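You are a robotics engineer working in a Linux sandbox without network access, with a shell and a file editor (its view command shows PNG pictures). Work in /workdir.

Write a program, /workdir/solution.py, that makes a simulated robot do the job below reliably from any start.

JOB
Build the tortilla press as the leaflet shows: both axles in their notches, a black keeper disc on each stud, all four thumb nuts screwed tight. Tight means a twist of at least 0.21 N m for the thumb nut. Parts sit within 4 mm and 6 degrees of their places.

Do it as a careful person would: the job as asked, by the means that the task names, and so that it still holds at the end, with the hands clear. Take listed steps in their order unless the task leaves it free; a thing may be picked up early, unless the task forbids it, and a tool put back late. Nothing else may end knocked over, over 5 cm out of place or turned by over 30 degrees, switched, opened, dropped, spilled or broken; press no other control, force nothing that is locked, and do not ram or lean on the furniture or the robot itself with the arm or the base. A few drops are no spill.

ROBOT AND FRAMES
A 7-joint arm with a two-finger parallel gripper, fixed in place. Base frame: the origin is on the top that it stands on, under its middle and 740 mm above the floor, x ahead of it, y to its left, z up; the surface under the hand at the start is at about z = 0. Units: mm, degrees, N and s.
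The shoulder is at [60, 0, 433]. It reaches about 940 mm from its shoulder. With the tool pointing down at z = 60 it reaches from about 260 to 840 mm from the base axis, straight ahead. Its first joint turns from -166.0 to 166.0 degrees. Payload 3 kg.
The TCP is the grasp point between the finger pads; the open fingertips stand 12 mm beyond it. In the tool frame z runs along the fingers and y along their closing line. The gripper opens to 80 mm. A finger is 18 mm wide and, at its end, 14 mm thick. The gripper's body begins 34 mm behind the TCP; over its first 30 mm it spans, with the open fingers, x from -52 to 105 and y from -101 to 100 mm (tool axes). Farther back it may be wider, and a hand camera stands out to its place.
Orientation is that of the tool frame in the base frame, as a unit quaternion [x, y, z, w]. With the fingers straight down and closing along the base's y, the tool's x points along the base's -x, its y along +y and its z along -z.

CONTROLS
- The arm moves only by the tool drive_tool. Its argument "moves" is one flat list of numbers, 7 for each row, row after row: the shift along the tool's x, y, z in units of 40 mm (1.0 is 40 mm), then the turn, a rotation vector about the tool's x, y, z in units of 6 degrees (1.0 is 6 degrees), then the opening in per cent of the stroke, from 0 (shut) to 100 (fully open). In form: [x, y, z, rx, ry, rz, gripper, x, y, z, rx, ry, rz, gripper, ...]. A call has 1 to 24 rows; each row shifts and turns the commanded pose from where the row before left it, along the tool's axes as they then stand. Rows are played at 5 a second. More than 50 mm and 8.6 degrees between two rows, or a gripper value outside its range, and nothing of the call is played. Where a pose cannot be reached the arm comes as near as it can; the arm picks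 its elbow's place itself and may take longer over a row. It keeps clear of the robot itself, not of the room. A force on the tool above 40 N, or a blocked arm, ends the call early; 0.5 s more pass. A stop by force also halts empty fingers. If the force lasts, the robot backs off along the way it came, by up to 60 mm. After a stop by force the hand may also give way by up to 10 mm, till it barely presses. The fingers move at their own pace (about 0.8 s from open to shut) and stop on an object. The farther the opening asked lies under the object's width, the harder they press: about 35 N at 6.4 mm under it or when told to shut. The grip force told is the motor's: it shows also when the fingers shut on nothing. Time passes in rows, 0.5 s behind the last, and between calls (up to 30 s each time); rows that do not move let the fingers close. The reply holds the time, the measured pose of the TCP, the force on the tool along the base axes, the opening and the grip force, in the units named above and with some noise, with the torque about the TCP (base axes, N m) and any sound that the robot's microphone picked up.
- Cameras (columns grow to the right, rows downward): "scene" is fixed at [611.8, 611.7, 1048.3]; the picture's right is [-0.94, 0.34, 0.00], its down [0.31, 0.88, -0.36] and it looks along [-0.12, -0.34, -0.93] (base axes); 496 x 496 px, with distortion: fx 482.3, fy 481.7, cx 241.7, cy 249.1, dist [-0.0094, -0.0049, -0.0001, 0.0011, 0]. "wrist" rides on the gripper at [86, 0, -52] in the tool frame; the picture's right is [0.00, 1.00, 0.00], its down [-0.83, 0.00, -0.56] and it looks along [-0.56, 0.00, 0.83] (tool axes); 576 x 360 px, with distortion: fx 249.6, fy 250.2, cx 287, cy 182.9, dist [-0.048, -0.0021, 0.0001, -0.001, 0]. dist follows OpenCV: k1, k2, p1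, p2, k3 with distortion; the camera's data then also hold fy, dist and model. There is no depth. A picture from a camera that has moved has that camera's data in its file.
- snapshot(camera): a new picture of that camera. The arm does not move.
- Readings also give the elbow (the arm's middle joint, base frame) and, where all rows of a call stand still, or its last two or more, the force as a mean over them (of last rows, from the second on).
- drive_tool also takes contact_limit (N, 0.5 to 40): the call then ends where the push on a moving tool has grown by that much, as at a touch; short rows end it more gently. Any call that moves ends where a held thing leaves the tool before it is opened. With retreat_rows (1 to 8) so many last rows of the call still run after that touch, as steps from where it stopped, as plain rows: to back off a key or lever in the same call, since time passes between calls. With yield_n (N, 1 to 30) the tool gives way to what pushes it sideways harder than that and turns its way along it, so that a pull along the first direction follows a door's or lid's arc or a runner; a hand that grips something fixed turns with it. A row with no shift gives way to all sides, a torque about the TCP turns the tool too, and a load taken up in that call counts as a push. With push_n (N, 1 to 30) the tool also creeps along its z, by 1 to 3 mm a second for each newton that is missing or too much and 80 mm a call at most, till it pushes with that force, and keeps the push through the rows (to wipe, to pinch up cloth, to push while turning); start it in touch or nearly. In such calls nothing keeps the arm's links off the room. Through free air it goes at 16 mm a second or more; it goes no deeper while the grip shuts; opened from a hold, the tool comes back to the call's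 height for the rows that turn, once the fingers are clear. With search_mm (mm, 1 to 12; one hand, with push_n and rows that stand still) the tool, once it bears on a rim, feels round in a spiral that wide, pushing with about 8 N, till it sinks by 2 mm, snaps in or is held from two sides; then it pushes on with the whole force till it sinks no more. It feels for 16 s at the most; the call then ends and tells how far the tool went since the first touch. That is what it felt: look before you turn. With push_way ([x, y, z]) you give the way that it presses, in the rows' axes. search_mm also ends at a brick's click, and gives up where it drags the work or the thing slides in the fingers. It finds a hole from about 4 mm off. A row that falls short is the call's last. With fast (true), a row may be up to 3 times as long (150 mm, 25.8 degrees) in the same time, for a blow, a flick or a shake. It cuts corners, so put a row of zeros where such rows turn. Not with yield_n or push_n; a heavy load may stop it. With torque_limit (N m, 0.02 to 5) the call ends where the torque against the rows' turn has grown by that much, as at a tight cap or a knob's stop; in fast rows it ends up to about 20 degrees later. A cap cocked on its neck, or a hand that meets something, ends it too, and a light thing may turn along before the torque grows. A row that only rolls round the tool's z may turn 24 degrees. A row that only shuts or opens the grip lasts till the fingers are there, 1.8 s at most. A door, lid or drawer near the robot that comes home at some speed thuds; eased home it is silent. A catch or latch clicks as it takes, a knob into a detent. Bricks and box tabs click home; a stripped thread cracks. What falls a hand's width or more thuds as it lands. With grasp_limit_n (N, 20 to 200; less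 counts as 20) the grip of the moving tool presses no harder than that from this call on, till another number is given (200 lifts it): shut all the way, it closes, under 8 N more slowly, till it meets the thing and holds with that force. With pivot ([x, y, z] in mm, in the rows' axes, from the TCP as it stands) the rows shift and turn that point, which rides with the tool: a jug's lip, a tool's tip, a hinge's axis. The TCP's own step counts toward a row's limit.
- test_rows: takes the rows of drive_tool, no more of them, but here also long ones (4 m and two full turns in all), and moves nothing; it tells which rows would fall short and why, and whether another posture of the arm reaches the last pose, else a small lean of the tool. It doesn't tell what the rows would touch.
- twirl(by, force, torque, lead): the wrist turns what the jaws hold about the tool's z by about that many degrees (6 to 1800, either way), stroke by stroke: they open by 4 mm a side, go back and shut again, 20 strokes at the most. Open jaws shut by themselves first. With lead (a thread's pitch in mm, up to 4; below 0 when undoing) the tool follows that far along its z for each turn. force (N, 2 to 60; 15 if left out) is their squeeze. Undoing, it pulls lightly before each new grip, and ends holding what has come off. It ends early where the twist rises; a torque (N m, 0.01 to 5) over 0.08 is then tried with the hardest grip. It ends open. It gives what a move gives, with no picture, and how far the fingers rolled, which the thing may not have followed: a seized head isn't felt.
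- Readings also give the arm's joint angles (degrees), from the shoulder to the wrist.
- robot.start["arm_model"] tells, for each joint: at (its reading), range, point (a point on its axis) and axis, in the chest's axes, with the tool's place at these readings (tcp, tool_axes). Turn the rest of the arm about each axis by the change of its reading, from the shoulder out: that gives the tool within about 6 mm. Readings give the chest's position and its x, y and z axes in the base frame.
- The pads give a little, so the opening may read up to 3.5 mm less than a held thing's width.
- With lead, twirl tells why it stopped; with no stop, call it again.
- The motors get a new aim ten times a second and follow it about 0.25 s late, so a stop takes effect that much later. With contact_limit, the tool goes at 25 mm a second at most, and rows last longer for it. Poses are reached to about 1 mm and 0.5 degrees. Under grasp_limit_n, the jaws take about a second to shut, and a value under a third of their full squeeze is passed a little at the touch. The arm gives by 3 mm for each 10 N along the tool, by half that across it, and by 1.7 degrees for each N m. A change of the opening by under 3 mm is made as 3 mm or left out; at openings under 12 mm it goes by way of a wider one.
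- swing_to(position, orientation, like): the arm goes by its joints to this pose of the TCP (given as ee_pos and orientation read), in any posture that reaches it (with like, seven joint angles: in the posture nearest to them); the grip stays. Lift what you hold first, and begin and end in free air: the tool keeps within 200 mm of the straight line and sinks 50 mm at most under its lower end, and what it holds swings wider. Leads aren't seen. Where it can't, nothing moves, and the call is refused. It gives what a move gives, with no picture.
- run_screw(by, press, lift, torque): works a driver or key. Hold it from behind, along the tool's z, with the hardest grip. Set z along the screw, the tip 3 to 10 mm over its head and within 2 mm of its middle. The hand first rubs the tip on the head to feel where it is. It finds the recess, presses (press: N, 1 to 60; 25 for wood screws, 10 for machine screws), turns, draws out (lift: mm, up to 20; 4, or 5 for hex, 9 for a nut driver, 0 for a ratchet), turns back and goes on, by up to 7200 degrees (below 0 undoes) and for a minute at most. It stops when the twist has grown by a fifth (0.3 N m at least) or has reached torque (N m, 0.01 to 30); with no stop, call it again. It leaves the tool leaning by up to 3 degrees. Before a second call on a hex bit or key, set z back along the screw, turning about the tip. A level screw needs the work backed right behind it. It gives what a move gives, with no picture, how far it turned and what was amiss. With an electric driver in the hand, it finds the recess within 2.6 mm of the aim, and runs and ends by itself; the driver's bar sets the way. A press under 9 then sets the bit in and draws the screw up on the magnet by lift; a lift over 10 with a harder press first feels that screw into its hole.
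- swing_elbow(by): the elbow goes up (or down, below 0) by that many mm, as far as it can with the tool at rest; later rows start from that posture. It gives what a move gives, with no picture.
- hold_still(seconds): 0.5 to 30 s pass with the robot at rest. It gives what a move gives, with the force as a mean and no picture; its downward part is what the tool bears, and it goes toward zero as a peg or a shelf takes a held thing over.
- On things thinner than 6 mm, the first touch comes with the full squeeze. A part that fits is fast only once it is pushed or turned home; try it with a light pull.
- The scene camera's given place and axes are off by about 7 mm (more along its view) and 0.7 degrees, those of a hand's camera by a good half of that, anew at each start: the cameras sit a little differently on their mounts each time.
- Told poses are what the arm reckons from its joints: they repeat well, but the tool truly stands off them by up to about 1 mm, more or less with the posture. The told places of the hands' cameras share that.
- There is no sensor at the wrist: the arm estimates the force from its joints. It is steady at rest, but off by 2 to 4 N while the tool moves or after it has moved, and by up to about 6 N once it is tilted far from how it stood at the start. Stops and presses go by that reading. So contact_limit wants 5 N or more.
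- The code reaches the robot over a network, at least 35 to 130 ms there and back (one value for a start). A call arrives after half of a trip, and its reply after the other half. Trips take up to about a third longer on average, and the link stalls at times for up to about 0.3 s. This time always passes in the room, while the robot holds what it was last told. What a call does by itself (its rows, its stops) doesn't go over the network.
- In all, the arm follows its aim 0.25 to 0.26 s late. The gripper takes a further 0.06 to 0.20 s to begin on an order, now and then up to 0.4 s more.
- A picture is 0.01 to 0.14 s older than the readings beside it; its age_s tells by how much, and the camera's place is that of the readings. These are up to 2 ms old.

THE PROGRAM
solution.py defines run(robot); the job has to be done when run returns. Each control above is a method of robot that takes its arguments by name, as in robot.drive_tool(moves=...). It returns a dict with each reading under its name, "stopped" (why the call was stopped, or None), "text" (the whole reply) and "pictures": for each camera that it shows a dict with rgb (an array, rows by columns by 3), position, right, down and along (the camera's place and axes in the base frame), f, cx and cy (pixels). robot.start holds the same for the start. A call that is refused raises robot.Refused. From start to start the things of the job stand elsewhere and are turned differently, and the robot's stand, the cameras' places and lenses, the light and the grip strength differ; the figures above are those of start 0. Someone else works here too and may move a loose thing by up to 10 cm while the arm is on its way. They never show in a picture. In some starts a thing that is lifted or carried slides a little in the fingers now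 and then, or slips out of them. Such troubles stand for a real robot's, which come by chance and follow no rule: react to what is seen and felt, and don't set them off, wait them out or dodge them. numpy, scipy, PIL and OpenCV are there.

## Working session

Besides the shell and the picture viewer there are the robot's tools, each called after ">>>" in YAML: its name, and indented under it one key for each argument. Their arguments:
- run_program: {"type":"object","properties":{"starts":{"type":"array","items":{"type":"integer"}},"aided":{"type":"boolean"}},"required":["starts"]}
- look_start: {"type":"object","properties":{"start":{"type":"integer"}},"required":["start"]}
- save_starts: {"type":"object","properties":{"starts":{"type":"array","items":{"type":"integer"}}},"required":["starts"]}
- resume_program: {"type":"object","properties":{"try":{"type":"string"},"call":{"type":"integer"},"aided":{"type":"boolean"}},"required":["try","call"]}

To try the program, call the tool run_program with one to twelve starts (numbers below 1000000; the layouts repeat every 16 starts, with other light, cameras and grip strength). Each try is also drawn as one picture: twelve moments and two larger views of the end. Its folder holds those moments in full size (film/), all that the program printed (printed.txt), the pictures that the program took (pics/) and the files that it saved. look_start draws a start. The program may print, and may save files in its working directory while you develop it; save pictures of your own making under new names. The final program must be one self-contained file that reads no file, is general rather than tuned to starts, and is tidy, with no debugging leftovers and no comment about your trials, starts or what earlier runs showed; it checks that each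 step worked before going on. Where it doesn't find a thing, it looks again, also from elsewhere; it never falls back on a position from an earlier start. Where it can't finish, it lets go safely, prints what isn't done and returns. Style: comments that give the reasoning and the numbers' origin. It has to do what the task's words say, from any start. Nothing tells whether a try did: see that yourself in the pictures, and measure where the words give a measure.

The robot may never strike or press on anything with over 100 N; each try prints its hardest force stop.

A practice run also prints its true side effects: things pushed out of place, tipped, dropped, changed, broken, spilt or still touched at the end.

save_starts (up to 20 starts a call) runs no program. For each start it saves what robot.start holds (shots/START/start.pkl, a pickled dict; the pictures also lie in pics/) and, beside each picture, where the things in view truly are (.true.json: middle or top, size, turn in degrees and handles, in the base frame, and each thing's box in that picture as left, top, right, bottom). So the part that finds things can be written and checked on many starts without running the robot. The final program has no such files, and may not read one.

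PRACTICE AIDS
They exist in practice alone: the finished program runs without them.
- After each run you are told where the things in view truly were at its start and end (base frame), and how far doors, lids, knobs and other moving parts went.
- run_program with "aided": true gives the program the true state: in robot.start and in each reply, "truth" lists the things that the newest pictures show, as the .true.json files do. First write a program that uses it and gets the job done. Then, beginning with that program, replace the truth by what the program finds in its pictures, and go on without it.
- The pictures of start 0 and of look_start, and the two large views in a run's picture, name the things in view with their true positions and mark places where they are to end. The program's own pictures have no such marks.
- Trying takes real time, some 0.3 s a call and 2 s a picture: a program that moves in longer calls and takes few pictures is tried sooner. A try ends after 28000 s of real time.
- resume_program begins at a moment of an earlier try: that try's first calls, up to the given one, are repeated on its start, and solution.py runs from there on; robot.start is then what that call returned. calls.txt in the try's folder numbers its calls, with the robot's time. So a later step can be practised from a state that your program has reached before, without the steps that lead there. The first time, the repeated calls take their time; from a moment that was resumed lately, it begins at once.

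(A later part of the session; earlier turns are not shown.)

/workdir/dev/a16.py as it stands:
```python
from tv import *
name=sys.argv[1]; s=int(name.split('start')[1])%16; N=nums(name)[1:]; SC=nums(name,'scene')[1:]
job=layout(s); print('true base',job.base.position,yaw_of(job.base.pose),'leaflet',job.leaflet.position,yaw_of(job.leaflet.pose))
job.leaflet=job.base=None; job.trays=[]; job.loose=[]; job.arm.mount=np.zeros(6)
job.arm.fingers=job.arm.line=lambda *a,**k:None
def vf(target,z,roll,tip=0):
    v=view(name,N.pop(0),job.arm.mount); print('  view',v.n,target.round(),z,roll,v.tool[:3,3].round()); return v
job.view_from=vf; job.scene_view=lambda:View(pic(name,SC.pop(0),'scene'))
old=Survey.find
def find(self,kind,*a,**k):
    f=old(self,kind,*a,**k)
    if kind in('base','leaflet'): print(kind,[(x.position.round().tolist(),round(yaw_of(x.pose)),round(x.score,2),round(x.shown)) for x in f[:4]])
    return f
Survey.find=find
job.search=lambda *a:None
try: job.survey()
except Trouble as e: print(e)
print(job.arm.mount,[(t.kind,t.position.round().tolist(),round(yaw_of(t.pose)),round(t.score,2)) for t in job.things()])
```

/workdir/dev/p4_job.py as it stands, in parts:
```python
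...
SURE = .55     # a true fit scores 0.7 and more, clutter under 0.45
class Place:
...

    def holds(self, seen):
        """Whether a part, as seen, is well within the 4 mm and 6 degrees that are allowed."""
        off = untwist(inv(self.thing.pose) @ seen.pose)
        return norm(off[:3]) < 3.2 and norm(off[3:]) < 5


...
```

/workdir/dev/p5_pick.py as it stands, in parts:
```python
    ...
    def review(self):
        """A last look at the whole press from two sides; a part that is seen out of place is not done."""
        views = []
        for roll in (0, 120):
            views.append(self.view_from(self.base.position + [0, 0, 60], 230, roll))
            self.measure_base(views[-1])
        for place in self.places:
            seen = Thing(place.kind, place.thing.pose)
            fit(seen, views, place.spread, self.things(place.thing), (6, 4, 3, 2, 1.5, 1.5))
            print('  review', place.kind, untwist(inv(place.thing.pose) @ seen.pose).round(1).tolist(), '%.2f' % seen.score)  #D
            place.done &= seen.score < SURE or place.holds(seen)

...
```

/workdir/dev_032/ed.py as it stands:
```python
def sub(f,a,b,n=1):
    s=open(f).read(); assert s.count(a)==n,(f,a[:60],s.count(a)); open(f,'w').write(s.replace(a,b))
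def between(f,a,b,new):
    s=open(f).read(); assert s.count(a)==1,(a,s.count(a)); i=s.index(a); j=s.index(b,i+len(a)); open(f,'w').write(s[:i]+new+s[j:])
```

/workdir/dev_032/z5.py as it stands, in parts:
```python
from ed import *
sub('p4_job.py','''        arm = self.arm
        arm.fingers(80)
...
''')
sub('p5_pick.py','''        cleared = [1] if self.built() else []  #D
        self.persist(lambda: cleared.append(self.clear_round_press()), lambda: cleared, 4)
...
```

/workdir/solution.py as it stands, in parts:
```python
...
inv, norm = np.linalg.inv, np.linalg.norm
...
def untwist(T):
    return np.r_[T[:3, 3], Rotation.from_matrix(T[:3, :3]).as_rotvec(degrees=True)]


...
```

```bash
cd /workdir/dev; export OMP_NUM_THREADS=1 OPENBLAS_NUM_THREADS=1; python - <<'E'
from ed import *
sub('p4_job.py','''    def holds(self, seen):
        """Whether a part, as seen, is well within the 4 mm and 6 degrees that are allowed."""
        off = untwist(inv(self.thing.pose) @ seen.pose)
        return norm(off[:3]) < 3.2 and norm(off[3:]) < 5
''','''    def holds(self, seen, share=.8):
        """Whether a part, as seen, is within this share of the 4 mm and 6 degrees that are allowed."""
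        off = untwist(inv(self.thing.pose) @ seen.pose)
        return norm(off[:3]) < 4 * share and norm(off[3:]) < 6 * share
''')
sub('p5_pick.py','''seen.score < SURE or place.holds(seen)''','''seen.score < SURE or place.holds(seen, 1)''')
E
python a16.py 037_start151 | grep -v view | cut -c1-900 | tail -9; python final.py; cd ..; awk 'length>120' solution.py; grep -nE '#D|_mark|print\(' solution.py; python -c "import solution"; cp solution.py dev/final_038.py; diff dev/final_037.py solution.py
```

```text
base [([367.0, -433.0, -5.0], 89, 0.91, 644), ([326.0, -462.0, 4.0], 179, 0.35, 622), ([365.0, -513.0, -1.0], -82, 0.21, 654)]
  calibrated [0.44, 0.92, 0.33, 0.62]
leaflet [([90.0, -390.0, 4.0], 90, 0.91, 347), ([487.0, -36.0, -0.0], 89, 0.71, 107), ([487.0, -128.0, -0.0], 90, 0.66, 106), ([489.0, -238.0, -5.0], 90, 0.55, 222)]
  calibrated [0.92, 0.92, 0.62, 0.62]
  tray [386.0, -742.0, -0.0] 0.88
  tray [365.0, -125.0, 0.0] 0.88
  tray [386.0, -741.0, -0.0] 0.88
  tray [365.0, -125.0, 0.0] 0.83
[ 4.2  2.6 -2.3 -0.3  0.6 -0.8] [('stand', [0.0, 0.0, 0.0], 0, 1.0), ('base', [375.0, -430.0, -0.0], 90, 0.92), ('leaflet', [90.0, -390.0, 4.0], 90, 0.91), ('tray', [386.0, -741.0, -0.0], 84, 0.88), ('tray', [365.0, -125.0, 0.0], 91, 0.83), ('plate', [428.0, -748.0, 4.0], 169, 0.76), ('yoke', [272.0, -729.0, 4.0], 174, 0.9), ('lever', [367.0, -22.0, 4.0], -179, 0.69), ('post', [334.0, -249.0, 4.0], -73, 0.92), ('post', [241.0, -216.0, 4.0], -114, 0.83), ('disc', [407.0, -154.0, 4.0], 0, 0.94), ('disc', [531.0, -388.0, 0.0], 0, 0.92), ('disc', [561.0, -260.0, 0.0], 0, 0.85), ('disc', [335.0, -155.0, 4.0], 0, 0.85), ('nut', [370.0, -85.0, 4.0], 0, 0.91), ('nut', [551.0, -482.0, -0.0], 0, 0.9), ('nut', [238.0, -409.0, -0.0], 0, 0.9), ('nut', [548.0, -121.0, -0.0], 0, 0.83)]
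2236:                print("   ", trouble)
2256:            print(place.name)
2281:            print("Stopped:", trouble)
2283:    print(f"Not done: {', '.join(undone)}." if undone else "The press is built and its nuts are tight.")
1202,1203c1202,1203
<     def holds(self, seen):
<         """Whether a part, as seen, is well within the 4 mm and 6 degrees that are allowed."""
---
>     def holds(self, seen, share=.8):
>         """Whether a part, as seen, is within this share of the 4 mm and 6 degrees that are allowed."""
1205c1205
<         return norm(off[:3]) < 3.2 and norm(off[3:]) < 5
---
>         return norm(off[:3]) < 4 * share and norm(off[3:]) < 6 * share
1572a1573
>             found = [thing for thing in found if thing.shown > 180]   # more than one edge has to be in sight
1582c1583,1584
<         One picture can mistake the base's ends for each other, so both ways round are tried.
---
>         One picture can mistake the base's ends for each other, so both ways round are tried. A mount
>         that is far off puts the edges up to 15 pixels out, so the fit is also begun with a wide reach.
1584,1589c1586,1598
<         spread, reaches = np.array([20, 20, .2, .02, .02, 20]), (6, 5, 4, 3, 2, 1.5, 1.5)
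<         rivals = [Thing("base", flat(*self.base.position[:2], 0, yaw_of(self.base.pose) + yaw)) for yaw in (180, 0)]
<         mounts = [fit(rival, views, spread, (), reaches, mount=self.arm.mount) for rival in rivals]
<         self.base, self.arm.mount = max(zip(rivals, mounts), key=lambda pair: pair[0].score)
<         for view in views:
<             view.pose = view.told @ twist(self.arm.mount)
---
>         spread, near = np.array([20, 20, .2, .02, .02, 20]), (6, 5, 4, 3, 2, 1.5, 1.5)
> 
>         def remount(mount):
>             for view in views:
>                 view.pose = view.told @ twist(mount)
> 
>         fits = []
>         for yaw, reaches in itertools.product((0, 180), (near, (20, 16, 12, 9, 7) + near)):
>             remount(self.arm.mount)
>             rival = Thing("base", flat(*self.base.position[:2], 0, yaw_of(self.base.pose) + yaw))
>             fits.append((rival, fit(rival, views, spread, (), reaches, mount=self.arm.mount)))
>         self.base, self.arm.mount = max(fits, key=lambda pair: pair[0].score)
>         remount(self.arm.mount)
1608c1617
<         self.base = self.leaflet = None
---
>         self.base, self.leaflet, arm.mount = None, None, np.zeros(6)
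1614a1624,1625
>         if self.base.score < .7:   # from afar, its true fit scores over 0.8
>             raise Trouble("the camera could not be calibrated on the press base")
2237c2248
<             place.done &= seen.score < SURE or place.holds(seen)
---
>             place.done &= seen.score < SURE or place.holds(seen, 1)
2240c2251
<         self.persist(self.survey, lambda: self.trays, 2)
---
>         self.persist(self.survey, lambda: self.trays, 3)
```

>>> run_program:
  starts: [157,158,159,160,161,162,163,164,165,167,168,170]

```text
start 157: the program ran to its end; ended at 1452 s after 475 calls; force stops 0; side effects: none; picture: runs/038_start157/film.png
truly, at the start (base frame, mm): press base middle [431.0, 337.0, 59.0], turned -175.0 degrees; hinge yoke middle [792.0, 226.0, 17.0], turned -108.0 degrees; top plate middle [785.0, 362.0, 26.0], turned -178.0 degrees; lever post middle [234.0, 359.0, 36.0], turned -95.0 degrees; lever post middle [219.0, 438.0, 36.0], turned 119.0 degrees; press lever middle [19.0, 318.0, 15.0], turned -90.0 degrees; keeper disc middle [235.0, 237.0, 9.0], turned -37.0 degrees; keeper disc middle [150.0, 286.0, 9.0], turned -180.0 degrees; keeper disc middle [410.0, 481.0, 5.0], turned -124.0 degrees; keeper disc middle [149.0, 358.0, 9.0], turned -180.0 degrees; thumb nut middle [326.0, 493.0, 8.0], turned -33.0 degrees; thumb nut middle [420.0, 196.0, 8.0], turned 76.0 degrees; thumb nut middle [116.0, 455.0, 12.0], turned 168.0 degrees; thumb nut middle [79.0, 321.0, 12.0], turned -180.0 degrees; tortilla press leaflet middle [446.0, 7.0, 133.0], turned 172.0 degrees; large parts tray middle [787.0, 317.0, 5.0], turned -178.0 degrees
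truly, at the end (base frame, mm): press base middle [428.0, 335.0, 59.0], turned -175.0 degrees; hinge yoke middle [531.0, 345.0, 49.0], turned -175.0 degrees; top plate middle [445.0, 337.0, 58.0], turned -175.0 degrees; lever post middle [328.0, 289.0, 64.0], turned -175.0 degrees; lever post middle [322.0, 362.0, 64.0], turned 5.0 degrees; press lever middle [421.0, 335.0, 91.0], turned -175.0 degrees; keeper disc middle [538.0, 280.0, 66.0], turned -121.0 degrees; keeper disc middle [321.0, 369.0, 100.0], turned 35.0 degrees; keeper disc middle [329.0, 282.0, 100.0], turned -103.0 degrees; keeper disc middle [525.0, 411.0, 66.0], turned -144.0 degrees; thumb nut middle [538.0, 279.0, 78.0], turned 124.0 degrees; thumb nut middle [320.0, 369.0, 112.0], turned -142.0 degrees; thumb nut middle [329.0, 282.0, 112.0], turned 148.0 degrees; thumb nut middle [525.0, 411.0, 78.0], turned -6.0 degrees; tortilla press leaflet middle [446.0, 7.0, 133.0], turned 172.0 degrees; small parts tray middle [120.0, 316.0, 5.0], turned -180.0 degrees
hinge yoke
top plate
lever post 1
lever post 2
press lever
keeper disc on short stud 1
keeper disc on short stud 2
keeper disc on tall stud 1
keeper disc on tall stud 2
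thumb nut on short stud 1
thumb nut on short stud 2
thumb nut on tall stud 1
thumb nut on tall stud 2
The press is built and its nuts are tight.

start 158: the program ran to its end; ended at 1577 s after 474 calls; force stops 0; side effects: none; picture: runs/038_start158/film.png
truly, at the start (base frame, mm): press base middle [627.0, -188.0, 59.0], turned -135.0 degrees; hinge yoke middle [717.0, -500.0, 17.0], turned -133.0 degrees; top plate middle [826.0, -382.0, 26.0], turned 137.0 degrees; lever post middle [306.0, -107.0, 36.0], turned 28.0 degrees; lever post middle [270.0, -35.0, 36.0], turned -135.0 degrees; press lever middle [274.0, 112.0, 15.0], turned -135.0 degrees; keeper disc middle [589.0, -5.0, 5.0], turned 168.0 degrees; keeper disc middle [344.0, -2.0, 9.0], turned 135.0 degrees; keeper disc middle [435.0, -147.0, 5.0], turned 89.0 degrees; keeper disc middle [409.0, 22.0, 9.0], turned -177.0 degrees; thumb nut middle [387.0, -202.0, 8.0], turned 18.0 degrees; thumb nut middle [486.0, 40.0, 12.0], turned -54.0 degrees; thumb nut middle [508.0, 150.0, 8.0], turned -120.0 degrees; thumb nut middle [319.0, 72.0, 12.0], turned 135.0 degrees; small parts tray middle [344.0, 40.0, 5.0], turned 135.0 degrees
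truly, at the end (base frame, mm): press base middle [626.0, -188.0, 59.0], turned -135.0 degrees; hinge yoke middle [700.0, -115.0, 49.0], turned -135.0 degrees; top plate middle [639.0, -176.0, 58.0], turned -135.0 degrees; lever post middle [526.0, -235.0, 64.0], turned 45.0 degrees; lever post middle [577.0, -287.0, 64.0], turned -135.0 degrees; press lever middle [620.0, -194.0, 91.0], turned -135.0 degrees; keeper disc middle [521.0, -230.0, 100.0], turned -148.0 degrees; keeper disc middle [654.0, -68.0, 66.0], turned -75.0 degrees; keeper disc middle [583.0, -292.0, 100.0], turned -61.0 degrees; keeper disc middle [746.0, -162.0, 66.0], turned -27.0 degrees; thumb nut middle [521.0, -230.0, 112.0], turned 146.0 degrees; thumb nut middle [746.0, -162.0, 78.0], turned -7.0 degrees; thumb nut middle [582.0, -292.0, 112.0], turned -157.0 degrees; thumb nut middle [654.0, -68.0, 78.0], turned -174.0 degrees; large parts tray middle [795.0, -415.0, 5.0], turned 137.0 degrees; tortilla press leaflet middle [364.0, -434.0, 133.0], turned 132.0 degrees
hinge yoke
top plate
lever post 1
lever post 2
press lever
keeper disc on short stud 1
keeper disc on short stud 2
keeper disc on tall stud 1
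keeper disc on tall stud 2
thumb nut on short stud 1
thumb nut on short stud 2
thumb nut on tall stud 1
thumb nut on tall stud 2
The press is built and its nuts are tight.

start 159: the program ran to its end; ended at 1471 s after 455 calls; force stops 0; side effects: none; picture: runs/038_start159/film.png
truly, at the start (base frame, mm): press base middle [542.0, 289.0, 59.0], turned 180.0 degrees; hinge yoke middle [867.0, 169.0, 17.0], turned -87.0 degrees; top plate middle [824.0, 321.0, 26.0], turned -84.0 degrees; lever post middle [588.0, 146.0, 32.0], turned 9.0 degrees; lever post middle [457.0, 123.0, 32.0], turned -84.0 degrees; press lever middle [120.0, 278.0, 15.0], turned -90.0 degrees; keeper disc middle [247.0, 398.0, 9.0], turned 180.0 degrees; keeper disc middle [250.0, 246.0, 9.0], turned 180.0 degrees; keeper disc middle [640.0, 441.0, 5.0], turned 64.0 degrees; keeper disc middle [250.0, 318.0, 9.0], turned 180.0 degrees; thumb nut middle [468.0, 435.0, 8.0], turned 130.0 degrees; thumb nut middle [190.0, 459.0, 8.0], turned -19.0 degrees; thumb nut middle [357.0, 381.0, 12.0], turned -109.0 degrees; thumb nut middle [180.0, 281.0, 12.0], turned 180.0 degrees; tortilla press leaflet middle [522.0, -21.0, 133.0], turned -178.0 degrees; small parts tray middle [220.0, 276.0, 5.0], turned -180.0 degrees
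truly, at the end (base frame, mm): press base middle [541.0, 288.0, 59.0], turned 180.0 degrees; hinge yoke middle [645.0, 288.0, 49.0], turned 0.0 degrees; top plate middle [559.0, 287.0, 58.0], turned 180.0 degrees; lever post middle [438.0, 325.0, 64.0], turned 0.0 degrees; lever post middle [437.0, 252.0, 64.0], turned 179.0 degrees; press lever middle [534.0, 288.0, 91.0], turned 180.0 degrees; keeper disc middle [438.0, 333.0, 100.0], turned 179.0 degrees; keeper disc middle [645.0, 222.0, 66.0], turned -150.0 degrees; keeper disc middle [438.0, 245.0, 100.0], turned -79.0 degrees; keeper disc middle [645.0, 354.0, 66.0], turned -149.0 degrees; thumb nut middle [438.0, 333.0, 112.0], turned 87.0 degrees; thumb nut middle [646.0, 353.0, 78.0], turned -60.0 degrees; thumb nut middle [437.0, 245.0, 112.0], turned 95.0 degrees; thumb nut middle [645.0, 221.0, 78.0], turned 1.0 degrees; tortilla press leaflet middle [522.0, -21.0, 133.0], turned -178.0 degrees; large parts tray middle [862.0, 284.0, 5.0], turned -177.0 degrees
hinge yoke
top plate
lever post 1
lever post 2
press lever
keeper disc on short stud 1
keeper disc on short stud 2
keeper disc on tall stud 1
keeper disc on tall stud 2
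thumb nut on short stud 1
thumb nut on short stud 2
thumb nut on tall stud 1
thumb nut on tall stud 2
The press is built and its nuts are tight.

start 160: the program ran to its end; ended at 1569 s after 533 calls; force stops 0; side effects: none; picture: runs/038_start160/film.png
truly, at the start (base frame, mm): press base middle [525.0, 264.0, 59.0], turned -178.0 degrees; hinge yoke middle [825.0, 145.0, 17.0], turned -89.0 degrees; top plate middle [822.0, 305.0, 26.0], turned -179.0 degrees; lever post middle [314.0, 144.0, 36.0], turned -180.0 degrees; lever post middle [312.0, 275.0, 36.0], turned -66.0 degrees; press lever middle [120.0, 278.0, 15.0], turned -90.0 degrees; keeper disc middle [589.0, 125.0, 5.0], turned -22.0 degrees; keeper disc middle [236.0, 254.0, 9.0], turned 7.0 degrees; keeper disc middle [539.0, 431.0, 5.0], turned -152.0 degrees; keeper disc middle [250.0, 318.0, 9.0], turned 180.0 degrees; thumb nut middle [277.0, 397.0, 12.0], turned 47.0 degrees; thumb nut middle [195.0, 344.0, 12.0], turned 160.0 degrees; thumb nut middle [182.0, 462.0, 8.0], turned -38.0 degrees; thumb nut middle [180.0, 281.0, 12.0], turned 180.0 degrees; small parts tray middle [220.0, 276.0, 5.0], turned -180.0 degrees; tortilla press leaflet middle [514.0, -19.0, 133.0], turned 179.0 degrees
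truly, at the end (base frame, mm): press base middle [523.0, 264.0, 59.0], turned -178.0 degrees; hinge yoke middle [626.0, 268.0, 49.0], turned 2.0 degrees; top plate middle [540.0, 265.0, 58.0], turned -178.0 degrees; lever post middle [421.0, 223.0, 64.0], turned -178.0 degrees; lever post middle [418.0, 297.0, 64.0], turned 2.0 degrees; press lever middle [515.0, 265.0, 91.0], turned -178.0 degrees; keeper disc middle [421.0, 217.0, 100.0], turned 160.0 degrees; keeper disc middle [418.0, 305.0, 100.0], turned 99.0 degrees; keeper disc middle [625.0, 334.0, 66.0], turned 1.0 degrees; keeper disc middle [629.0, 202.0, 66.0], turned 167.0 degrees; thumb nut middle [418.0, 305.0, 112.0], turned 40.0 degrees; thumb nut middle [625.0, 333.0, 78.0], turned 165.0 degrees; thumb nut middle [421.0, 217.0, 112.0], turned -78.0 degrees; thumb nut middle [629.0, 201.0, 78.0], turned 5.0 degrees; tortilla press leaflet middle [514.0, -19.0, 133.0], turned 179.0 degrees; large parts tray middle [823.0, 260.0, 5.0], turned -179.0 degrees
hinge yoke
top plate
lever post 1
lever post 2
press lever
    the lever does not sit in its place
keeper disc on short stud 1
keeper disc on short stud 2
keeper disc on tall stud 1
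keeper disc on tall stud 2
thumb nut on short stud 1
thumb nut on short stud 2
thumb nut on tall stud 1
thumb nut on tall stud 2
The press is built and its nuts are tight.

start 161: the program ran to its end; ended at 1410 s after 469 calls; force stops 0; side effects: none; picture: runs/038_start161/film.png
truly, at the start (base frame, mm): press base middle [521.0, 381.0, 59.0], turned 179.0 degrees; hinge yoke middle [840.0, 261.0, 17.0], turned -90.0 degrees; top plate middle [786.0, 412.0, 26.0], turned 99.0 degrees; lever post middle [481.0, 241.0, 32.0], turned -99.0 degrees; lever post middle [295.0, 281.0, 36.0], turned 45.0 degrees; press lever middle [120.0, 378.0, 15.0], turned -90.0 degrees; keeper disc middle [442.0, 527.0, 5.0], turned -130.0 degrees; keeper disc middle [250.0, 346.0, 9.0], turned 180.0 degrees; keeper disc middle [23.0, 449.0, 5.0], turned -150.0 degrees; keeper disc middle [263.0, 414.0, 9.0], turned 57.0 degrees; thumb nut middle [595.0, 524.0, 8.0], turned -53.0 degrees; thumb nut middle [514.0, 543.0, 8.0], turned -78.0 degrees; thumb nut middle [288.0, 552.0, 8.0], turned -77.0 degrees; thumb nut middle [180.0, 381.0, 12.0], turned 180.0 degrees; small parts tray middle [220.0, 376.0, 5.0], turned -180.0 degrees
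truly, at the end (base frame, mm): press base middle [520.0, 380.0, 59.0], turned 179.0 degrees; hinge yoke middle [623.0, 379.0, 49.0], turned 179.0 degrees; top plate middle [537.0, 379.0, 58.0], turned 179.0 degrees; lever post middle [415.0, 344.0, 64.0], turned 180.0 degrees; lever post middle [416.0, 418.0, 64.0], turned -1.0 degrees; press lever middle [511.0, 381.0, 91.0], turned 179.0 degrees; keeper disc middle [415.0, 338.0, 100.0], turned -161.0 degrees; keeper disc middle [623.0, 314.0, 66.0], turned 52.0 degrees; keeper disc middle [416.0, 426.0, 100.0], turned -60.0 degrees; keeper disc middle [624.0, 445.0, 66.0], turned 73.0 degrees; thumb nut middle [415.0, 337.0, 112.0], turned -62.0 degrees; thumb nut middle [623.0, 313.0, 78.0], turned 96.0 degrees; thumb nut middle [416.0, 425.0, 112.0], turned -98.0 degrees; thumb nut middle [624.0, 445.0, 78.0], turned -171.0 degrees; tortilla press leaflet middle [559.0, 57.0, 133.0], turned 172.0 degrees; large parts tray middle [838.0, 376.0, 5.0], turned -180.0 degrees
hinge yoke
top plate
lever post 1
lever post 2
press lever
keeper disc on short stud 1
keeper disc on short stud 2
    the disc slipped out of the fingers
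keeper disc on tall stud 1
keeper disc on tall stud 2
thumb nut on short stud 1
thumb nut on short stud 2
thumb nut on tall stud 1
thumb nut on tall stud 2
The press is built and its nuts are tight.

start 162: the program ran to its end; ended at 1551 s after 464 calls; force stops 0; side effects: none; picture: runs/038_start162/film.png
truly, at the start (base frame, mm): press base middle [529.0, 271.0, 59.0], turned -177.0 degrees; hinge yoke middle [854.0, 155.0, 17.0], turned -93.0 degrees; top plate middle [863.0, 315.0, 26.0], turned 177.0 degrees; lever post middle [510.0, 123.0, 32.0], turned 90.0 degrees; lever post middle [4.0, 354.0, 32.0], turned -166.0 degrees; press lever middle [120.0, 278.0, 15.0], turned -90.0 degrees; keeper disc middle [339.0, 293.0, 9.0], turned 63.0 degrees; keeper disc middle [250.0, 246.0, 9.0], turned 180.0 degrees; keeper disc middle [340.0, 364.0, 9.0], turned -53.0 degrees; keeper disc middle [250.0, 318.0, 9.0], turned 180.0 degrees; thumb nut middle [338.0, 463.0, 8.0], turned -31.0 degrees; thumb nut middle [454.0, 425.0, 8.0], turned 53.0 degrees; thumb nut middle [377.0, 98.0, 8.0], turned -168.0 degrees; thumb nut middle [180.0, 281.0, 12.0], turned 180.0 degrees; tortilla press leaflet middle [493.0, -49.0, 133.0], turned 175.0 degrees; small parts tray middle [220.0, 276.0, 5.0], turned -180.0 degrees
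truly, at the end (base frame, mm): press base middle [525.0, 271.0, 59.0], turned -178.0 degrees; hinge yoke middle [628.0, 275.0, 49.0], turned -178.0 degrees; top plate middle [541.0, 273.0, 58.0], turned -178.0 degrees; lever post middle [422.0, 231.0, 64.0], turned -178.0 degrees; lever post middle [419.0, 305.0, 64.0], turned 2.0 degrees; press lever middle [517.0, 272.0, 91.0], turned -178.0 degrees; keeper disc middle [419.0, 312.0, 100.0], turned 156.0 degrees; keeper disc middle [626.0, 342.0, 66.0], turned -147.0 degrees; keeper disc middle [423.0, 224.0, 100.0], turned 40.0 degrees; keeper disc middle [631.0, 210.0, 66.0], turned -147.0 degrees; thumb nut middle [631.0, 210.0, 78.0], turned -83.0 degrees; thumb nut middle [419.0, 311.0, 112.0], turned 16.0 degrees; thumb nut middle [423.0, 223.0, 112.0], turned -40.0 degrees; thumb nut middle [626.0, 342.0, 78.0], turned 22.0 degrees; tortilla press leaflet middle [493.0, -49.0, 133.0], turned 175.0 degrees; large parts tray middle [858.0, 269.0, 5.0], turned 177.0 degrees
hinge yoke
top plate
lever post 1
lever post 2
press lever
keeper disc on short stud 1
keeper disc on short stud 2
keeper disc on tall stud 1
keeper disc on tall stud 2
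thumb nut on short stud 1
thumb nut on short stud 2
thumb nut on tall stud 1
thumb nut on tall stud 2
The press is built and its nuts are tight.

start 163: the program ran to its end; ended at 1693 s after 545 calls; force stops 0; side effects: none; picture: runs/038_start163/film.png
truly, at the start (base frame, mm): press base middle [536.0, 328.0, 59.0], turned 180.0 degrees; hinge yoke middle [836.0, 209.0, 17.0], turned -89.0 degrees; top plate middle [834.0, 369.0, 26.0], turned -179.0 degrees; lever post middle [579.0, 191.0, 32.0], turned 146.0 degrees; lever post middle [235.0, 241.0, 36.0], turned -83.0 degrees; press lever middle [118.0, 325.0, 15.0], turned -90.0 degrees; keeper disc middle [296.0, 506.0, 5.0], turned -154.0 degrees; keeper disc middle [248.0, 294.0, 9.0], turned -180.0 degrees; keeper disc middle [342.0, 439.0, 9.0], turned -4.0 degrees; keeper disc middle [248.0, 366.0, 9.0], turned -180.0 degrees; thumb nut middle [405.0, 485.0, 8.0], turned 7.0 degrees; thumb nut middle [500.0, 486.0, 8.0], turned -76.0 degrees; thumb nut middle [151.0, 493.0, 9.0], turned 120.0 degrees; thumb nut middle [178.0, 328.0, 12.0], turned -180.0 degrees; small parts tray middle [218.0, 323.0, 5.0], turned -180.0 degrees
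truly, at the end (base frame, mm): press base middle [533.0, 328.0, 59.0], turned -180.0 degrees; hinge yoke middle [636.0, 328.0, 49.0], turned -180.0 degrees; top plate middle [550.0, 328.0, 58.0], turned -180.0 degrees; lever post middle [429.0, 291.0, 64.0], turned -180.0 degrees; lever post middle [429.0, 365.0, 64.0], turned 0.0 degrees; press lever middle [525.0, 328.0, 91.0], turned 180.0 degrees; keeper disc middle [429.0, 372.0, 100.0], turned -155.0 degrees; keeper disc middle [636.0, 394.0, 66.0], turned -74.0 degrees; keeper disc middle [429.0, 285.0, 100.0], turned 85.0 degrees; keeper disc middle [637.0, 262.0, 66.0], turned -78.0 degrees; thumb nut middle [637.0, 262.0, 78.0], turned 87.0 degrees; thumb nut middle [429.0, 372.0, 112.0], turned -102.0 degrees; thumb nut middle [429.0, 284.0, 112.0], turned -103.0 degrees; thumb nut middle [637.0, 394.0, 78.0], turned -176.0 degrees; tortilla press leaflet middle [472.0, 21.0, 133.0], turned -173.0 degrees; large parts tray middle [831.0, 323.0, 5.0], turned -179.0 degrees
hinge yoke
top plate
lever post 1
lever post 2
press lever
    the lever is not where it was
    the lever is not where it was
keeper disc on short stud 1
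    the disc is not where it was
    the disc is not where it was
keeper disc on short stud 2
keeper disc on tall stud 1
keeper disc on tall stud 2
thumb nut on short stud 1
thumb nut on short stud 2
thumb nut on tall stud 1
thumb nut on tall stud 2
    there is no nut in sight
    the nut is not where it was
    the nut is not where it was
    the nut is not where it was
    the nut is not where it was
    the nut is not where it was
The press is built and its nuts are tight.

start 164: the program ran to its end; ended at 1518 s after 476 calls; force stops 0; side effects: none; picture: runs/038_start164/film.png
truly, at the start (base frame, mm): press base middle [485.0, 335.0, 59.0], turned -179.0 degrees; hinge yoke middle [790.0, 211.0, 17.0], turned -90.0 degrees; top plate middle [790.0, 371.0, 26.0], turned 180.0 degrees; lever post middle [277.0, 105.0, 32.0], turned -44.0 degrees; lever post middle [246.0, 204.0, 36.0], turned 128.0 degrees; press lever middle [70.0, 328.0, 15.0], turned -90.0 degrees; keeper disc middle [276.0, 326.0, 9.0], turned -149.0 degrees; keeper disc middle [192.0, 304.0, 9.0], turned 127.0 degrees; keeper disc middle [427.0, 180.0, 5.0], turned 82.0 degrees; keeper disc middle [200.0, 368.0, 9.0], turned 180.0 degrees; thumb nut middle [341.0, 270.0, 8.0], turned 2.0 degrees; thumb nut middle [192.0, 473.0, 12.0], turned -160.0 degrees; thumb nut middle [246.0, 512.0, 8.0], turned -85.0 degrees; thumb nut middle [130.0, 331.0, 12.0], turned 180.0 degrees; tortilla press leaflet middle [531.0, 34.0, 133.0], turned 179.0 degrees
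truly, at the end (base frame, mm): press base middle [483.0, 335.0, 59.0], turned -179.0 degrees; hinge yoke middle [586.0, 337.0, 49.0], turned -179.0 degrees; top plate middle [501.0, 336.0, 58.0], turned -179.0 degrees; lever post middle [380.0, 297.0, 64.0], turned -179.0 degrees; lever post middle [379.0, 370.0, 64.0], turned 1.0 degrees; press lever middle [476.0, 336.0, 91.0], turned -179.0 degrees; keeper disc middle [586.0, 404.0, 66.0], turned -44.0 degrees; keeper disc middle [379.0, 379.0, 100.0], turned -156.0 degrees; keeper disc middle [380.0, 290.0, 100.0], turned -112.0 degrees; keeper disc middle [588.0, 272.0, 66.0], turned -74.0 degrees; thumb nut middle [588.0, 271.0, 78.0], turned 4.0 degrees; thumb nut middle [380.0, 290.0, 112.0], turned -99.0 degrees; thumb nut middle [379.0, 378.0, 112.0], turned -108.0 degrees; thumb nut middle [586.0, 403.0, 78.0], turned -176.0 degrees; tortilla press leaflet middle [531.0, 34.0, 133.0], turned 179.0 degrees; large parts tray middle [790.0, 326.0, 5.0], turned 180.0 degrees
hinge yoke
top plate
lever post 1
lever post 2
press lever
keeper disc on short stud 1
keeper disc on short stud 2
keeper disc on tall stud 1
keeper disc on tall stud 2
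thumb nut on short stud 1
thumb nut on short stud 2
thumb nut on tall stud 1
thumb nut on tall stud 2
The press is built and its nuts are tight.

start 165: the program ran to its end; ended at 1595 s after 515 calls; force stops 0; side effects: none; picture: runs/038_start165/film.png
truly, at the start (base frame, mm): press base middle [524.0, 278.0, 59.0], turned 179.0 degrees; hinge yoke middle [837.0, 153.0, 17.0], turned -89.0 degrees; top plate middle [859.0, 318.0, 26.0], turned -128.0 degrees; lever post middle [313.0, 195.0, 36.0], turned 60.0 degrees; lever post middle [220.0, 171.0, 36.0], turned -90.0 degrees; press lever middle [120.0, 278.0, 15.0], turned -90.0 degrees; keeper disc middle [511.0, 119.0, 5.0], turned -71.0 degrees; keeper disc middle [250.0, 246.0, 9.0], turned -180.0 degrees; keeper disc middle [498.0, 433.0, 5.0], turned -50.0 degrees; keeper disc middle [250.0, 318.0, 9.0], turned -180.0 degrees; thumb nut middle [627.0, 425.0, 8.0], turned 179.0 degrees; thumb nut middle [413.0, 443.0, 8.0], turned -38.0 degrees; thumb nut middle [323.0, 270.0, 12.0], turned -166.0 degrees; thumb nut middle [180.0, 281.0, 12.0], turned -180.0 degrees; tortilla press leaflet middle [540.0, -46.0, 133.0], turned -177.0 degrees; small parts tray middle [220.0, 276.0, 5.0], turned -180.0 degrees
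truly, at the end (base frame, mm): press base middle [523.0, 278.0, 59.0], turned 179.0 degrees; hinge yoke middle [626.0, 275.0, 49.0], turned -1.0 degrees; top plate middle [540.0, 277.0, 58.0], turned 179.0 degrees; lever post middle [420.0, 317.0, 64.0], turned -1.0 degrees; lever post middle [418.0, 243.0, 64.0], turned 178.0 degrees; press lever middle [515.0, 277.0, 91.0], turned 179.0 degrees; keeper disc middle [418.0, 236.0, 100.0], turned 77.0 degrees; keeper disc middle [625.0, 210.0, 66.0], turned -150.0 degrees; keeper disc middle [420.0, 324.0, 100.0], turned 104.0 degrees; keeper disc middle [627.0, 341.0, 66.0], turned -144.0 degrees; thumb nut middle [420.0, 324.0, 112.0], turned 17.0 degrees; thumb nut middle [625.0, 210.0, 78.0], turned -64.0 degrees; thumb nut middle [628.0, 342.0, 78.0], turned -114.0 degrees; thumb nut middle [418.0, 236.0, 112.0], turned 10.0 degrees; tortilla press leaflet middle [540.0, -46.0, 133.0], turned -177.0 degrees; large parts tray middle [835.0, 268.0, 5.0], turned -179.0 degrees
hinge yoke
    the yoke slipped out of the fingers
top plate
    the plate is not where it was
lever post 1
lever post 2
press lever
keeper disc on short stud 1
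keeper disc on short stud 2
keeper disc on tall stud 1
keeper disc on tall stud 2
thumb nut on short stud 1
    the nut slipped out of the fingers
thumb nut on short stud 2
thumb nut on tall stud 1
thumb nut on tall stud 2
The press is built and its nuts are tight.

start 167: the program ran to its end; ended at 1518 s after 458 calls; force stops 0; side effects: none; picture: runs/038_start167/film.png
truly, at the start (base frame, mm): press base middle [376.0, -430.0, 59.0], turned 90.0 degrees; hinge yoke middle [272.0, -729.0, 17.0], turned 174.0 degrees; top plate middle [428.0, -747.0, 26.0], turned 169.0 degrees; lever post middle [242.0, -215.0, 36.0], turned -114.0 degrees; lever post middle [334.0, -248.0, 36.0], turned -73.0 degrees; press lever middle [367.0, -24.0, 15.0], turned -179.0 degrees; keeper disc middle [562.0, -260.0, 5.0], turned 6.0 degrees; keeper disc middle [336.0, -154.0, 9.0], turned 91.0 degrees; keeper disc middle [531.0, -387.0, 5.0], turned 45.0 degrees; keeper disc middle [408.0, -154.0, 9.0], turned 91.0 degrees; thumb nut middle [239.0, -409.0, 8.0], turned 146.0 degrees; thumb nut middle [551.0, -482.0, 8.0], turned 81.0 degrees; thumb nut middle [549.0, -120.0, 8.0], turned -155.0 degrees; thumb nut middle [371.0, -84.0, 12.0], turned 91.0 degrees; tortilla press leaflet middle [90.0, -389.0, 133.0], turned 90.0 degrees
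truly, at the end (base frame, mm): press base middle [377.0, -429.0, 59.0], turned 90.0 degrees; hinge yoke middle [377.0, -533.0, 49.0], turned 90.0 degrees; top plate middle [378.0, -447.0, 58.0], turned 90.0 degrees; lever post middle [340.0, -325.0, 64.0], turned 90.0 degrees; lever post middle [414.0, -325.0, 64.0], turned -90.0 degrees; press lever middle [378.0, -421.0, 91.0], turned 90.0 degrees; keeper disc middle [444.0, -533.0, 66.0], turned 20.0 degrees; keeper disc middle [420.0, -325.0, 100.0], turned 31.0 degrees; keeper disc middle [333.0, -325.0, 100.0], turned -104.0 degrees; keeper disc middle [311.0, -533.0, 66.0], turned 32.0 degrees; thumb nut middle [333.0, -325.0, 112.0], turned -73.0 degrees; thumb nut middle [311.0, -533.0, 78.0], turned -112.0 degrees; thumb nut middle [421.0, -325.0, 112.0], turned -179.0 degrees; thumb nut middle [443.0, -533.0, 78.0], turned 6.0 degrees; tortilla press leaflet middle [90.0, -389.0, 133.0], turned 90.0 degrees; large parts tray middle [387.0, -741.0, 5.0], turned 84.0 degrees
hinge yoke
top plate
lever post 1
lever post 2
press lever
    the lever is not where it was
    the lever is not where it was
keeper disc on short stud 1
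keeper disc on short stud 2
keeper disc on tall stud 1
keeper disc on tall stud 2
    the disc is not where it was
thumb nut on short stud 1
thumb nut on short stud 2
thumb nut on tall stud 1
thumb nut on tall stud 2
The press is built and its nuts are tight.

start 168: the program ran to its end; ended at 1483 s after 490 calls; force stops 0; side effects: none; picture: runs/038_start168/film.png
truly, at the start (base frame, mm): press base middle [519.0, 334.0, 59.0], turned 86.0 degrees; hinge yoke middle [780.0, 190.0, 17.0], turned 96.0 degrees; top plate middle [802.0, 365.0, 26.0], turned 180.0 degrees; lever post middle [375.0, 425.0, 32.0], turned 40.0 degrees; lever post middle [222.0, 220.0, 36.0], turned -26.0 degrees; press lever middle [70.0, 328.0, 15.0], turned -90.0 degrees; keeper disc middle [365.0, 315.0, 5.0], turned 122.0 degrees; keeper disc middle [200.0, 296.0, 9.0], turned -180.0 degrees; keeper disc middle [281.0, 324.0, 9.0], turned -150.0 degrees; keeper disc middle [200.0, 368.0, 9.0], turned -180.0 degrees; thumb nut middle [-42.0, 406.0, 8.0], turned 153.0 degrees; thumb nut middle [400.0, 515.0, 8.0], turned 109.0 degrees; thumb nut middle [179.0, 507.0, 8.0], turned 52.0 degrees; thumb nut middle [130.0, 331.0, 12.0], turned -180.0 degrees; tortilla press leaflet middle [454.0, 14.0, 133.0], turned -178.0 degrees
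truly, at the end (base frame, mm): press base middle [518.0, 334.0, 59.0], turned 85.0 degrees; hinge yoke middle [510.0, 231.0, 49.0], turned 85.0 degrees; top plate middle [517.0, 317.0, 58.0], turned 85.0 degrees; lever post middle [563.0, 435.0, 64.0], turned -94.0 degrees; lever post middle [489.0, 441.0, 64.0], turned 85.0 degrees; press lever middle [518.0, 342.0, 91.0], turned 85.0 degrees; keeper disc middle [569.0, 435.0, 100.0], turned 128.0 degrees; keeper disc middle [483.0, 441.0, 100.0], turned 125.0 degrees; keeper disc middle [575.0, 226.0, 66.0], turned -139.0 degrees; keeper disc middle [444.0, 236.0, 66.0], turned 116.0 degrees; thumb nut middle [444.0, 236.0, 78.0], turned 141.0 degrees; thumb nut middle [570.0, 434.0, 112.0], turned 173.0 degrees; thumb nut middle [482.0, 441.0, 112.0], turned 25.0 degrees; thumb nut middle [575.0, 225.0, 78.0], turned 93.0 degrees; tortilla press leaflet middle [454.0, 14.0, 133.0], turned -178.0 degrees; large parts tray middle [800.0, 320.0, 5.0], turned 180.0 degrees
hinge yoke
top plate
lever post 1
lever post 2
press lever
keeper disc on short stud 1
keeper disc on short stud 2
keeper disc on tall stud 1
keeper disc on tall stud 2
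thumb nut on short stud 1
thumb nut on short stud 2
thumb nut on tall stud 1
thumb nut on tall stud 2
The press is built and its nuts are tight.

start 170: the program ran to its end; ended at 1591 s after 491 calls; force stops 0; side effects: none; picture: runs/038_start170/film.png
truly, at the start (base frame, mm): press base middle [537.0, 394.0, 59.0], turned 176.0 degrees; hinge yoke middle [854.0, 252.0, 17.0], turned -91.0 degrees; top plate middle [801.0, 386.0, 26.0], turned 88.0 degrees; lever post middle [334.0, 437.0, 36.0], turned -92.0 degrees; lever post middle [280.0, 162.0, 32.0], turned 87.0 degrees; press lever middle [120.0, 378.0, 15.0], turned -90.0 degrees; keeper disc middle [228.0, 513.0, 9.0], turned 81.0 degrees; keeper disc middle [271.0, 343.0, 9.0], turned 86.0 degrees; keeper disc middle [557.0, 247.0, 5.0], turned -47.0 degrees; keeper disc middle [250.0, 418.0, 9.0], turned 180.0 degrees; thumb nut middle [465.0, 244.0, 8.0], turned 147.0 degrees; thumb nut middle [277.0, 570.0, 8.0], turned -83.0 degrees; thumb nut middle [459.0, 533.0, 8.0], turned 151.0 degrees; thumb nut middle [195.0, 409.0, 12.0], turned -175.0 degrees; small parts tray middle [220.0, 376.0, 5.0], turned -180.0 degrees
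truly, at the end (base frame, mm): press base middle [536.0, 394.0, 59.0], turned 176.0 degrees; hinge yoke middle [639.0, 387.0, 49.0], turned 176.0 degrees; top plate middle [553.0, 393.0, 58.0], turned 176.0 degrees; lever post middle [436.0, 438.0, 64.0], turned -4.0 degrees; lever post middle [430.0, 365.0, 64.0], turned 176.0 degrees; press lever middle [529.0, 395.0, 91.0], turned 176.0 degrees; keeper disc middle [436.0, 444.0, 100.0], turned 77.0 degrees; keeper disc middle [645.0, 453.0, 66.0], turned 112.0 degrees; keeper disc middle [430.0, 358.0, 100.0], turned -49.0 degrees; keeper disc middle [635.0, 321.0, 66.0], turned -78.0 degrees; thumb nut middle [429.0, 357.0, 112.0], turned 166.0 degrees; thumb nut middle [635.0, 321.0, 78.0], turned -117.0 degrees; thumb nut middle [436.0, 445.0, 112.0], turned 119.0 degrees; thumb nut middle [645.0, 452.0, 78.0], turned -169.0 degrees; tortilla press leaflet middle [537.0, 78.0, 133.0], turned -180.0 degrees; large parts tray middle [856.0, 367.0, 5.0], turned 179.0 degrees
hinge yoke
top plate
lever post 1
lever post 2
press lever
keeper disc on short stud 1
keeper disc on short stud 2
keeper disc on tall stud 1
keeper disc on tall stud 2
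thumb nut on short stud 1
thumb nut on short stud 2
thumb nut on tall stud 1
    the nut slipped out of the fingers
thumb nut on tall stud 2
The press is built and its nuts are tight.
```

```bash
cd /workdir; cmp solution.py dev/final_038.py && echo same; wc -l solution.py; ls runs | tail -14; ls runs/038_start163; grep -n -i -E "open\(|imwrite|np\.save|pickle|truth|\.load\(" solution.py
```

```text
same
2283 solution.py
037_start155
037_start156
038_start157
038_start158
038_start159
038_start160
038_start161
038_start162
038_start163
038_start164
038_start165
038_start167
038_start168
038_start170
calls.txt
film
film.png
pics
printed.txt
solution.py
```

View /workdir/runs/038_start163/film.png

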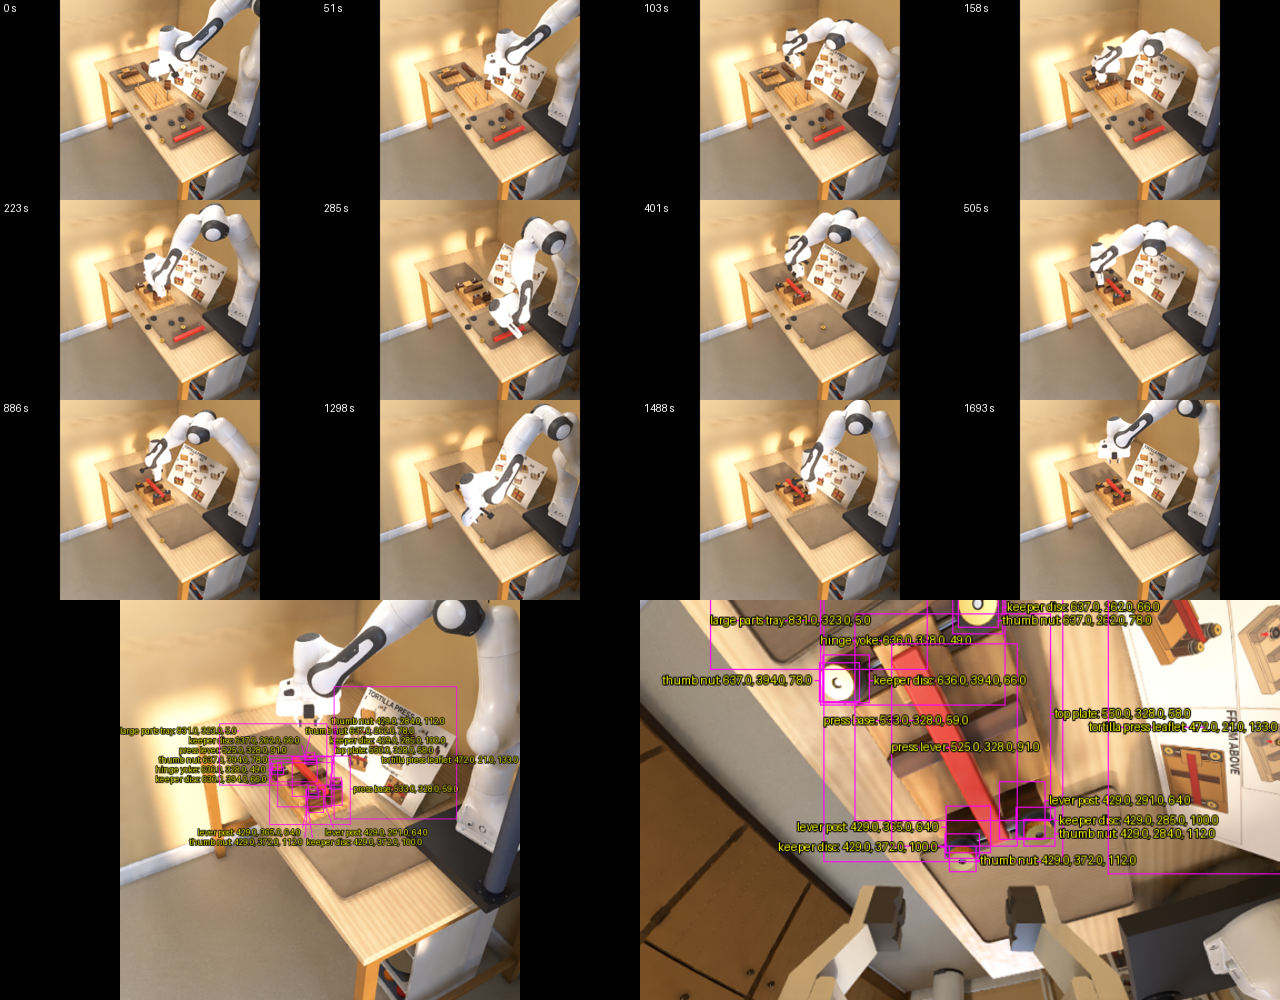

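```bash
cd /workdir; for d in runs/038_start*; do echo "== $d $(cmp -s $d/solution.py solution.py && echo same-file)"; cut -c1-170 $d/printed.txt | tail -25; done
```

```text
== runs/038_start157 same-file
hinge yoke
top plate
lever post 1
lever post 2
press lever
keeper disc on short stud 1
keeper disc on short stud 2
keeper disc on tall stud 1
keeper disc on tall stud 2
thumb nut on short stud 1
thumb nut on short stud 2
thumb nut on tall stud 1
thumb nut on tall stud 2
The press is built and its nuts are tight.
== runs/038_start158 same-file
hinge yoke
top plate
lever post 1
lever post 2
press lever
keeper disc on short stud 1
keeper disc on short stud 2
keeper disc on tall stud 1
keeper disc on tall stud 2
thumb nut on short stud 1
thumb nut on short stud 2
thumb nut on tall stud 1
thumb nut on tall stud 2
The press is built and its nuts are tight.
== runs/038_start159 same-file
hinge yoke
top plate
lever post 1
lever post 2
press lever
keeper disc on short stud 1
keeper disc on short stud 2
keeper disc on tall stud 1
keeper disc on tall stud 2
thumb nut on short stud 1
thumb nut on short stud 2
thumb nut on tall stud 1
thumb nut on tall stud 2
The press is built and its nuts are tight.
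== runs/038_start160 same-file
hinge yoke
top plate
lever post 1
lever post 2
press lever
    the lever does not sit in its place
keeper disc on short stud 1
keeper disc on short stud 2
keeper disc on tall stud 1
keeper disc on tall stud 2
thumb nut on short stud 1
thumb nut on short stud 2
thumb nut on tall stud 1
thumb nut on tall stud 2
The press is built and its nuts are tight.
== runs/038_start161 same-file
hinge yoke
top plate
lever post 1
lever post 2
press lever
keeper disc on short stud 1
keeper disc on short stud 2
    the disc slipped out of the fingers
keeper disc on tall stud 1
keeper disc on tall stud 2
thumb nut on short stud 1
thumb nut on short stud 2
thumb nut on tall stud 1
thumb nut on tall stud 2
The press is built and its nuts are tight.
== runs/038_start162 same-file
hinge yoke
top plate
lever post 1
lever post 2
press lever
keeper disc on short stud 1
keeper disc on short stud 2
keeper disc on tall stud 1
keeper disc on tall stud 2
thumb nut on short stud 1
thumb nut on short stud 2
thumb nut on tall stud 1
thumb nut on tall stud 2
The press is built and its nuts are tight.
== runs/038_start163 same-file
hinge yoke
top plate
lever post 1
lever post 2
press lever
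    the lever is not where it was
    the lever is not where it was
keeper disc on short stud 1
    the disc is not where it was
    the disc is not where it was
keeper disc on short stud 2
keeper disc on tall stud 1
keeper disc on tall stud 2
thumb nut on short stud 1
thumb nut on short stud 2
thumb nut on tall stud 1
thumb nut on tall stud 2
    there is no nut in sight
    the nut is not where it was
    the nut is not where it was
    the nut is not where it was
    the nut is not where it was
    the nut is not where it was
The press is built and its nuts are tight.
== runs/038_start164 same-file
hinge yoke
top plate
lever post 1
lever post 2
press lever
keeper disc on short stud 1
keeper disc on short stud 2
keeper disc on tall stud 1
keeper disc on tall stud 2
thumb nut on short stud 1
thumb nut on short stud 2
thumb nut on tall stud 1
thumb nut on tall stud 2
The press is built and its nuts are tight.
== runs/038_start165 same-file
hinge yoke
    the yoke slipped out of the fingers
top plate
    the plate is not where it was
lever post 1
lever post 2
press lever
keeper disc on short stud 1
keeper disc on short stud 2
keeper disc on tall stud 1
keeper disc on tall stud 2
thumb nut on short stud 1
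    the nut slipped out of the fingers
thumb nut on short stud 2
thumb nut on tall stud 1
thumb nut on tall stud 2
The press is built and its nuts are tight.
== runs/038_start167 same-file
hinge yoke
top plate
lever post 1
lever post 2
press lever
    the lever is not where it was
    the lever is not where it was
keeper disc on short stud 1
keeper disc on short stud 2
keeper disc on tall stud 1
keeper disc on tall stud 2
    the disc is not where it was
thumb nut on short stud 1
thumb nut on short stud 2
thumb nut on tall stud 1
thumb nut on tall stud 2
The press is built and its nuts are tight.
== runs/038_start168 same-file
hinge yoke
top plate
lever post 1
lever post 2
press lever
keeper disc on short stud 1
keeper disc on short stud 2
keeper disc on tall stud 1
keeper disc on tall stud 2
thumb nut on short stud 1
thumb nut on short stud 2
thumb nut on tall stud 1
thumb nut on tall stud 2
The press is built and its nuts are tight.
== runs/038_start170 same-file
hinge yoke
top plate
lever post 1
lever post 2
press lever
keeper disc on short stud 1
keeper disc on short stud 2
keeper disc on tall stud 1
keeper disc on tall stud 2
thumb nut on short stud 1
thumb nut on short stud 2
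thumb nut on tall stud 1
    the nut slipped out of the fingers
thumb nut on tall stud 2
The press is built and its nuts are tight.
```

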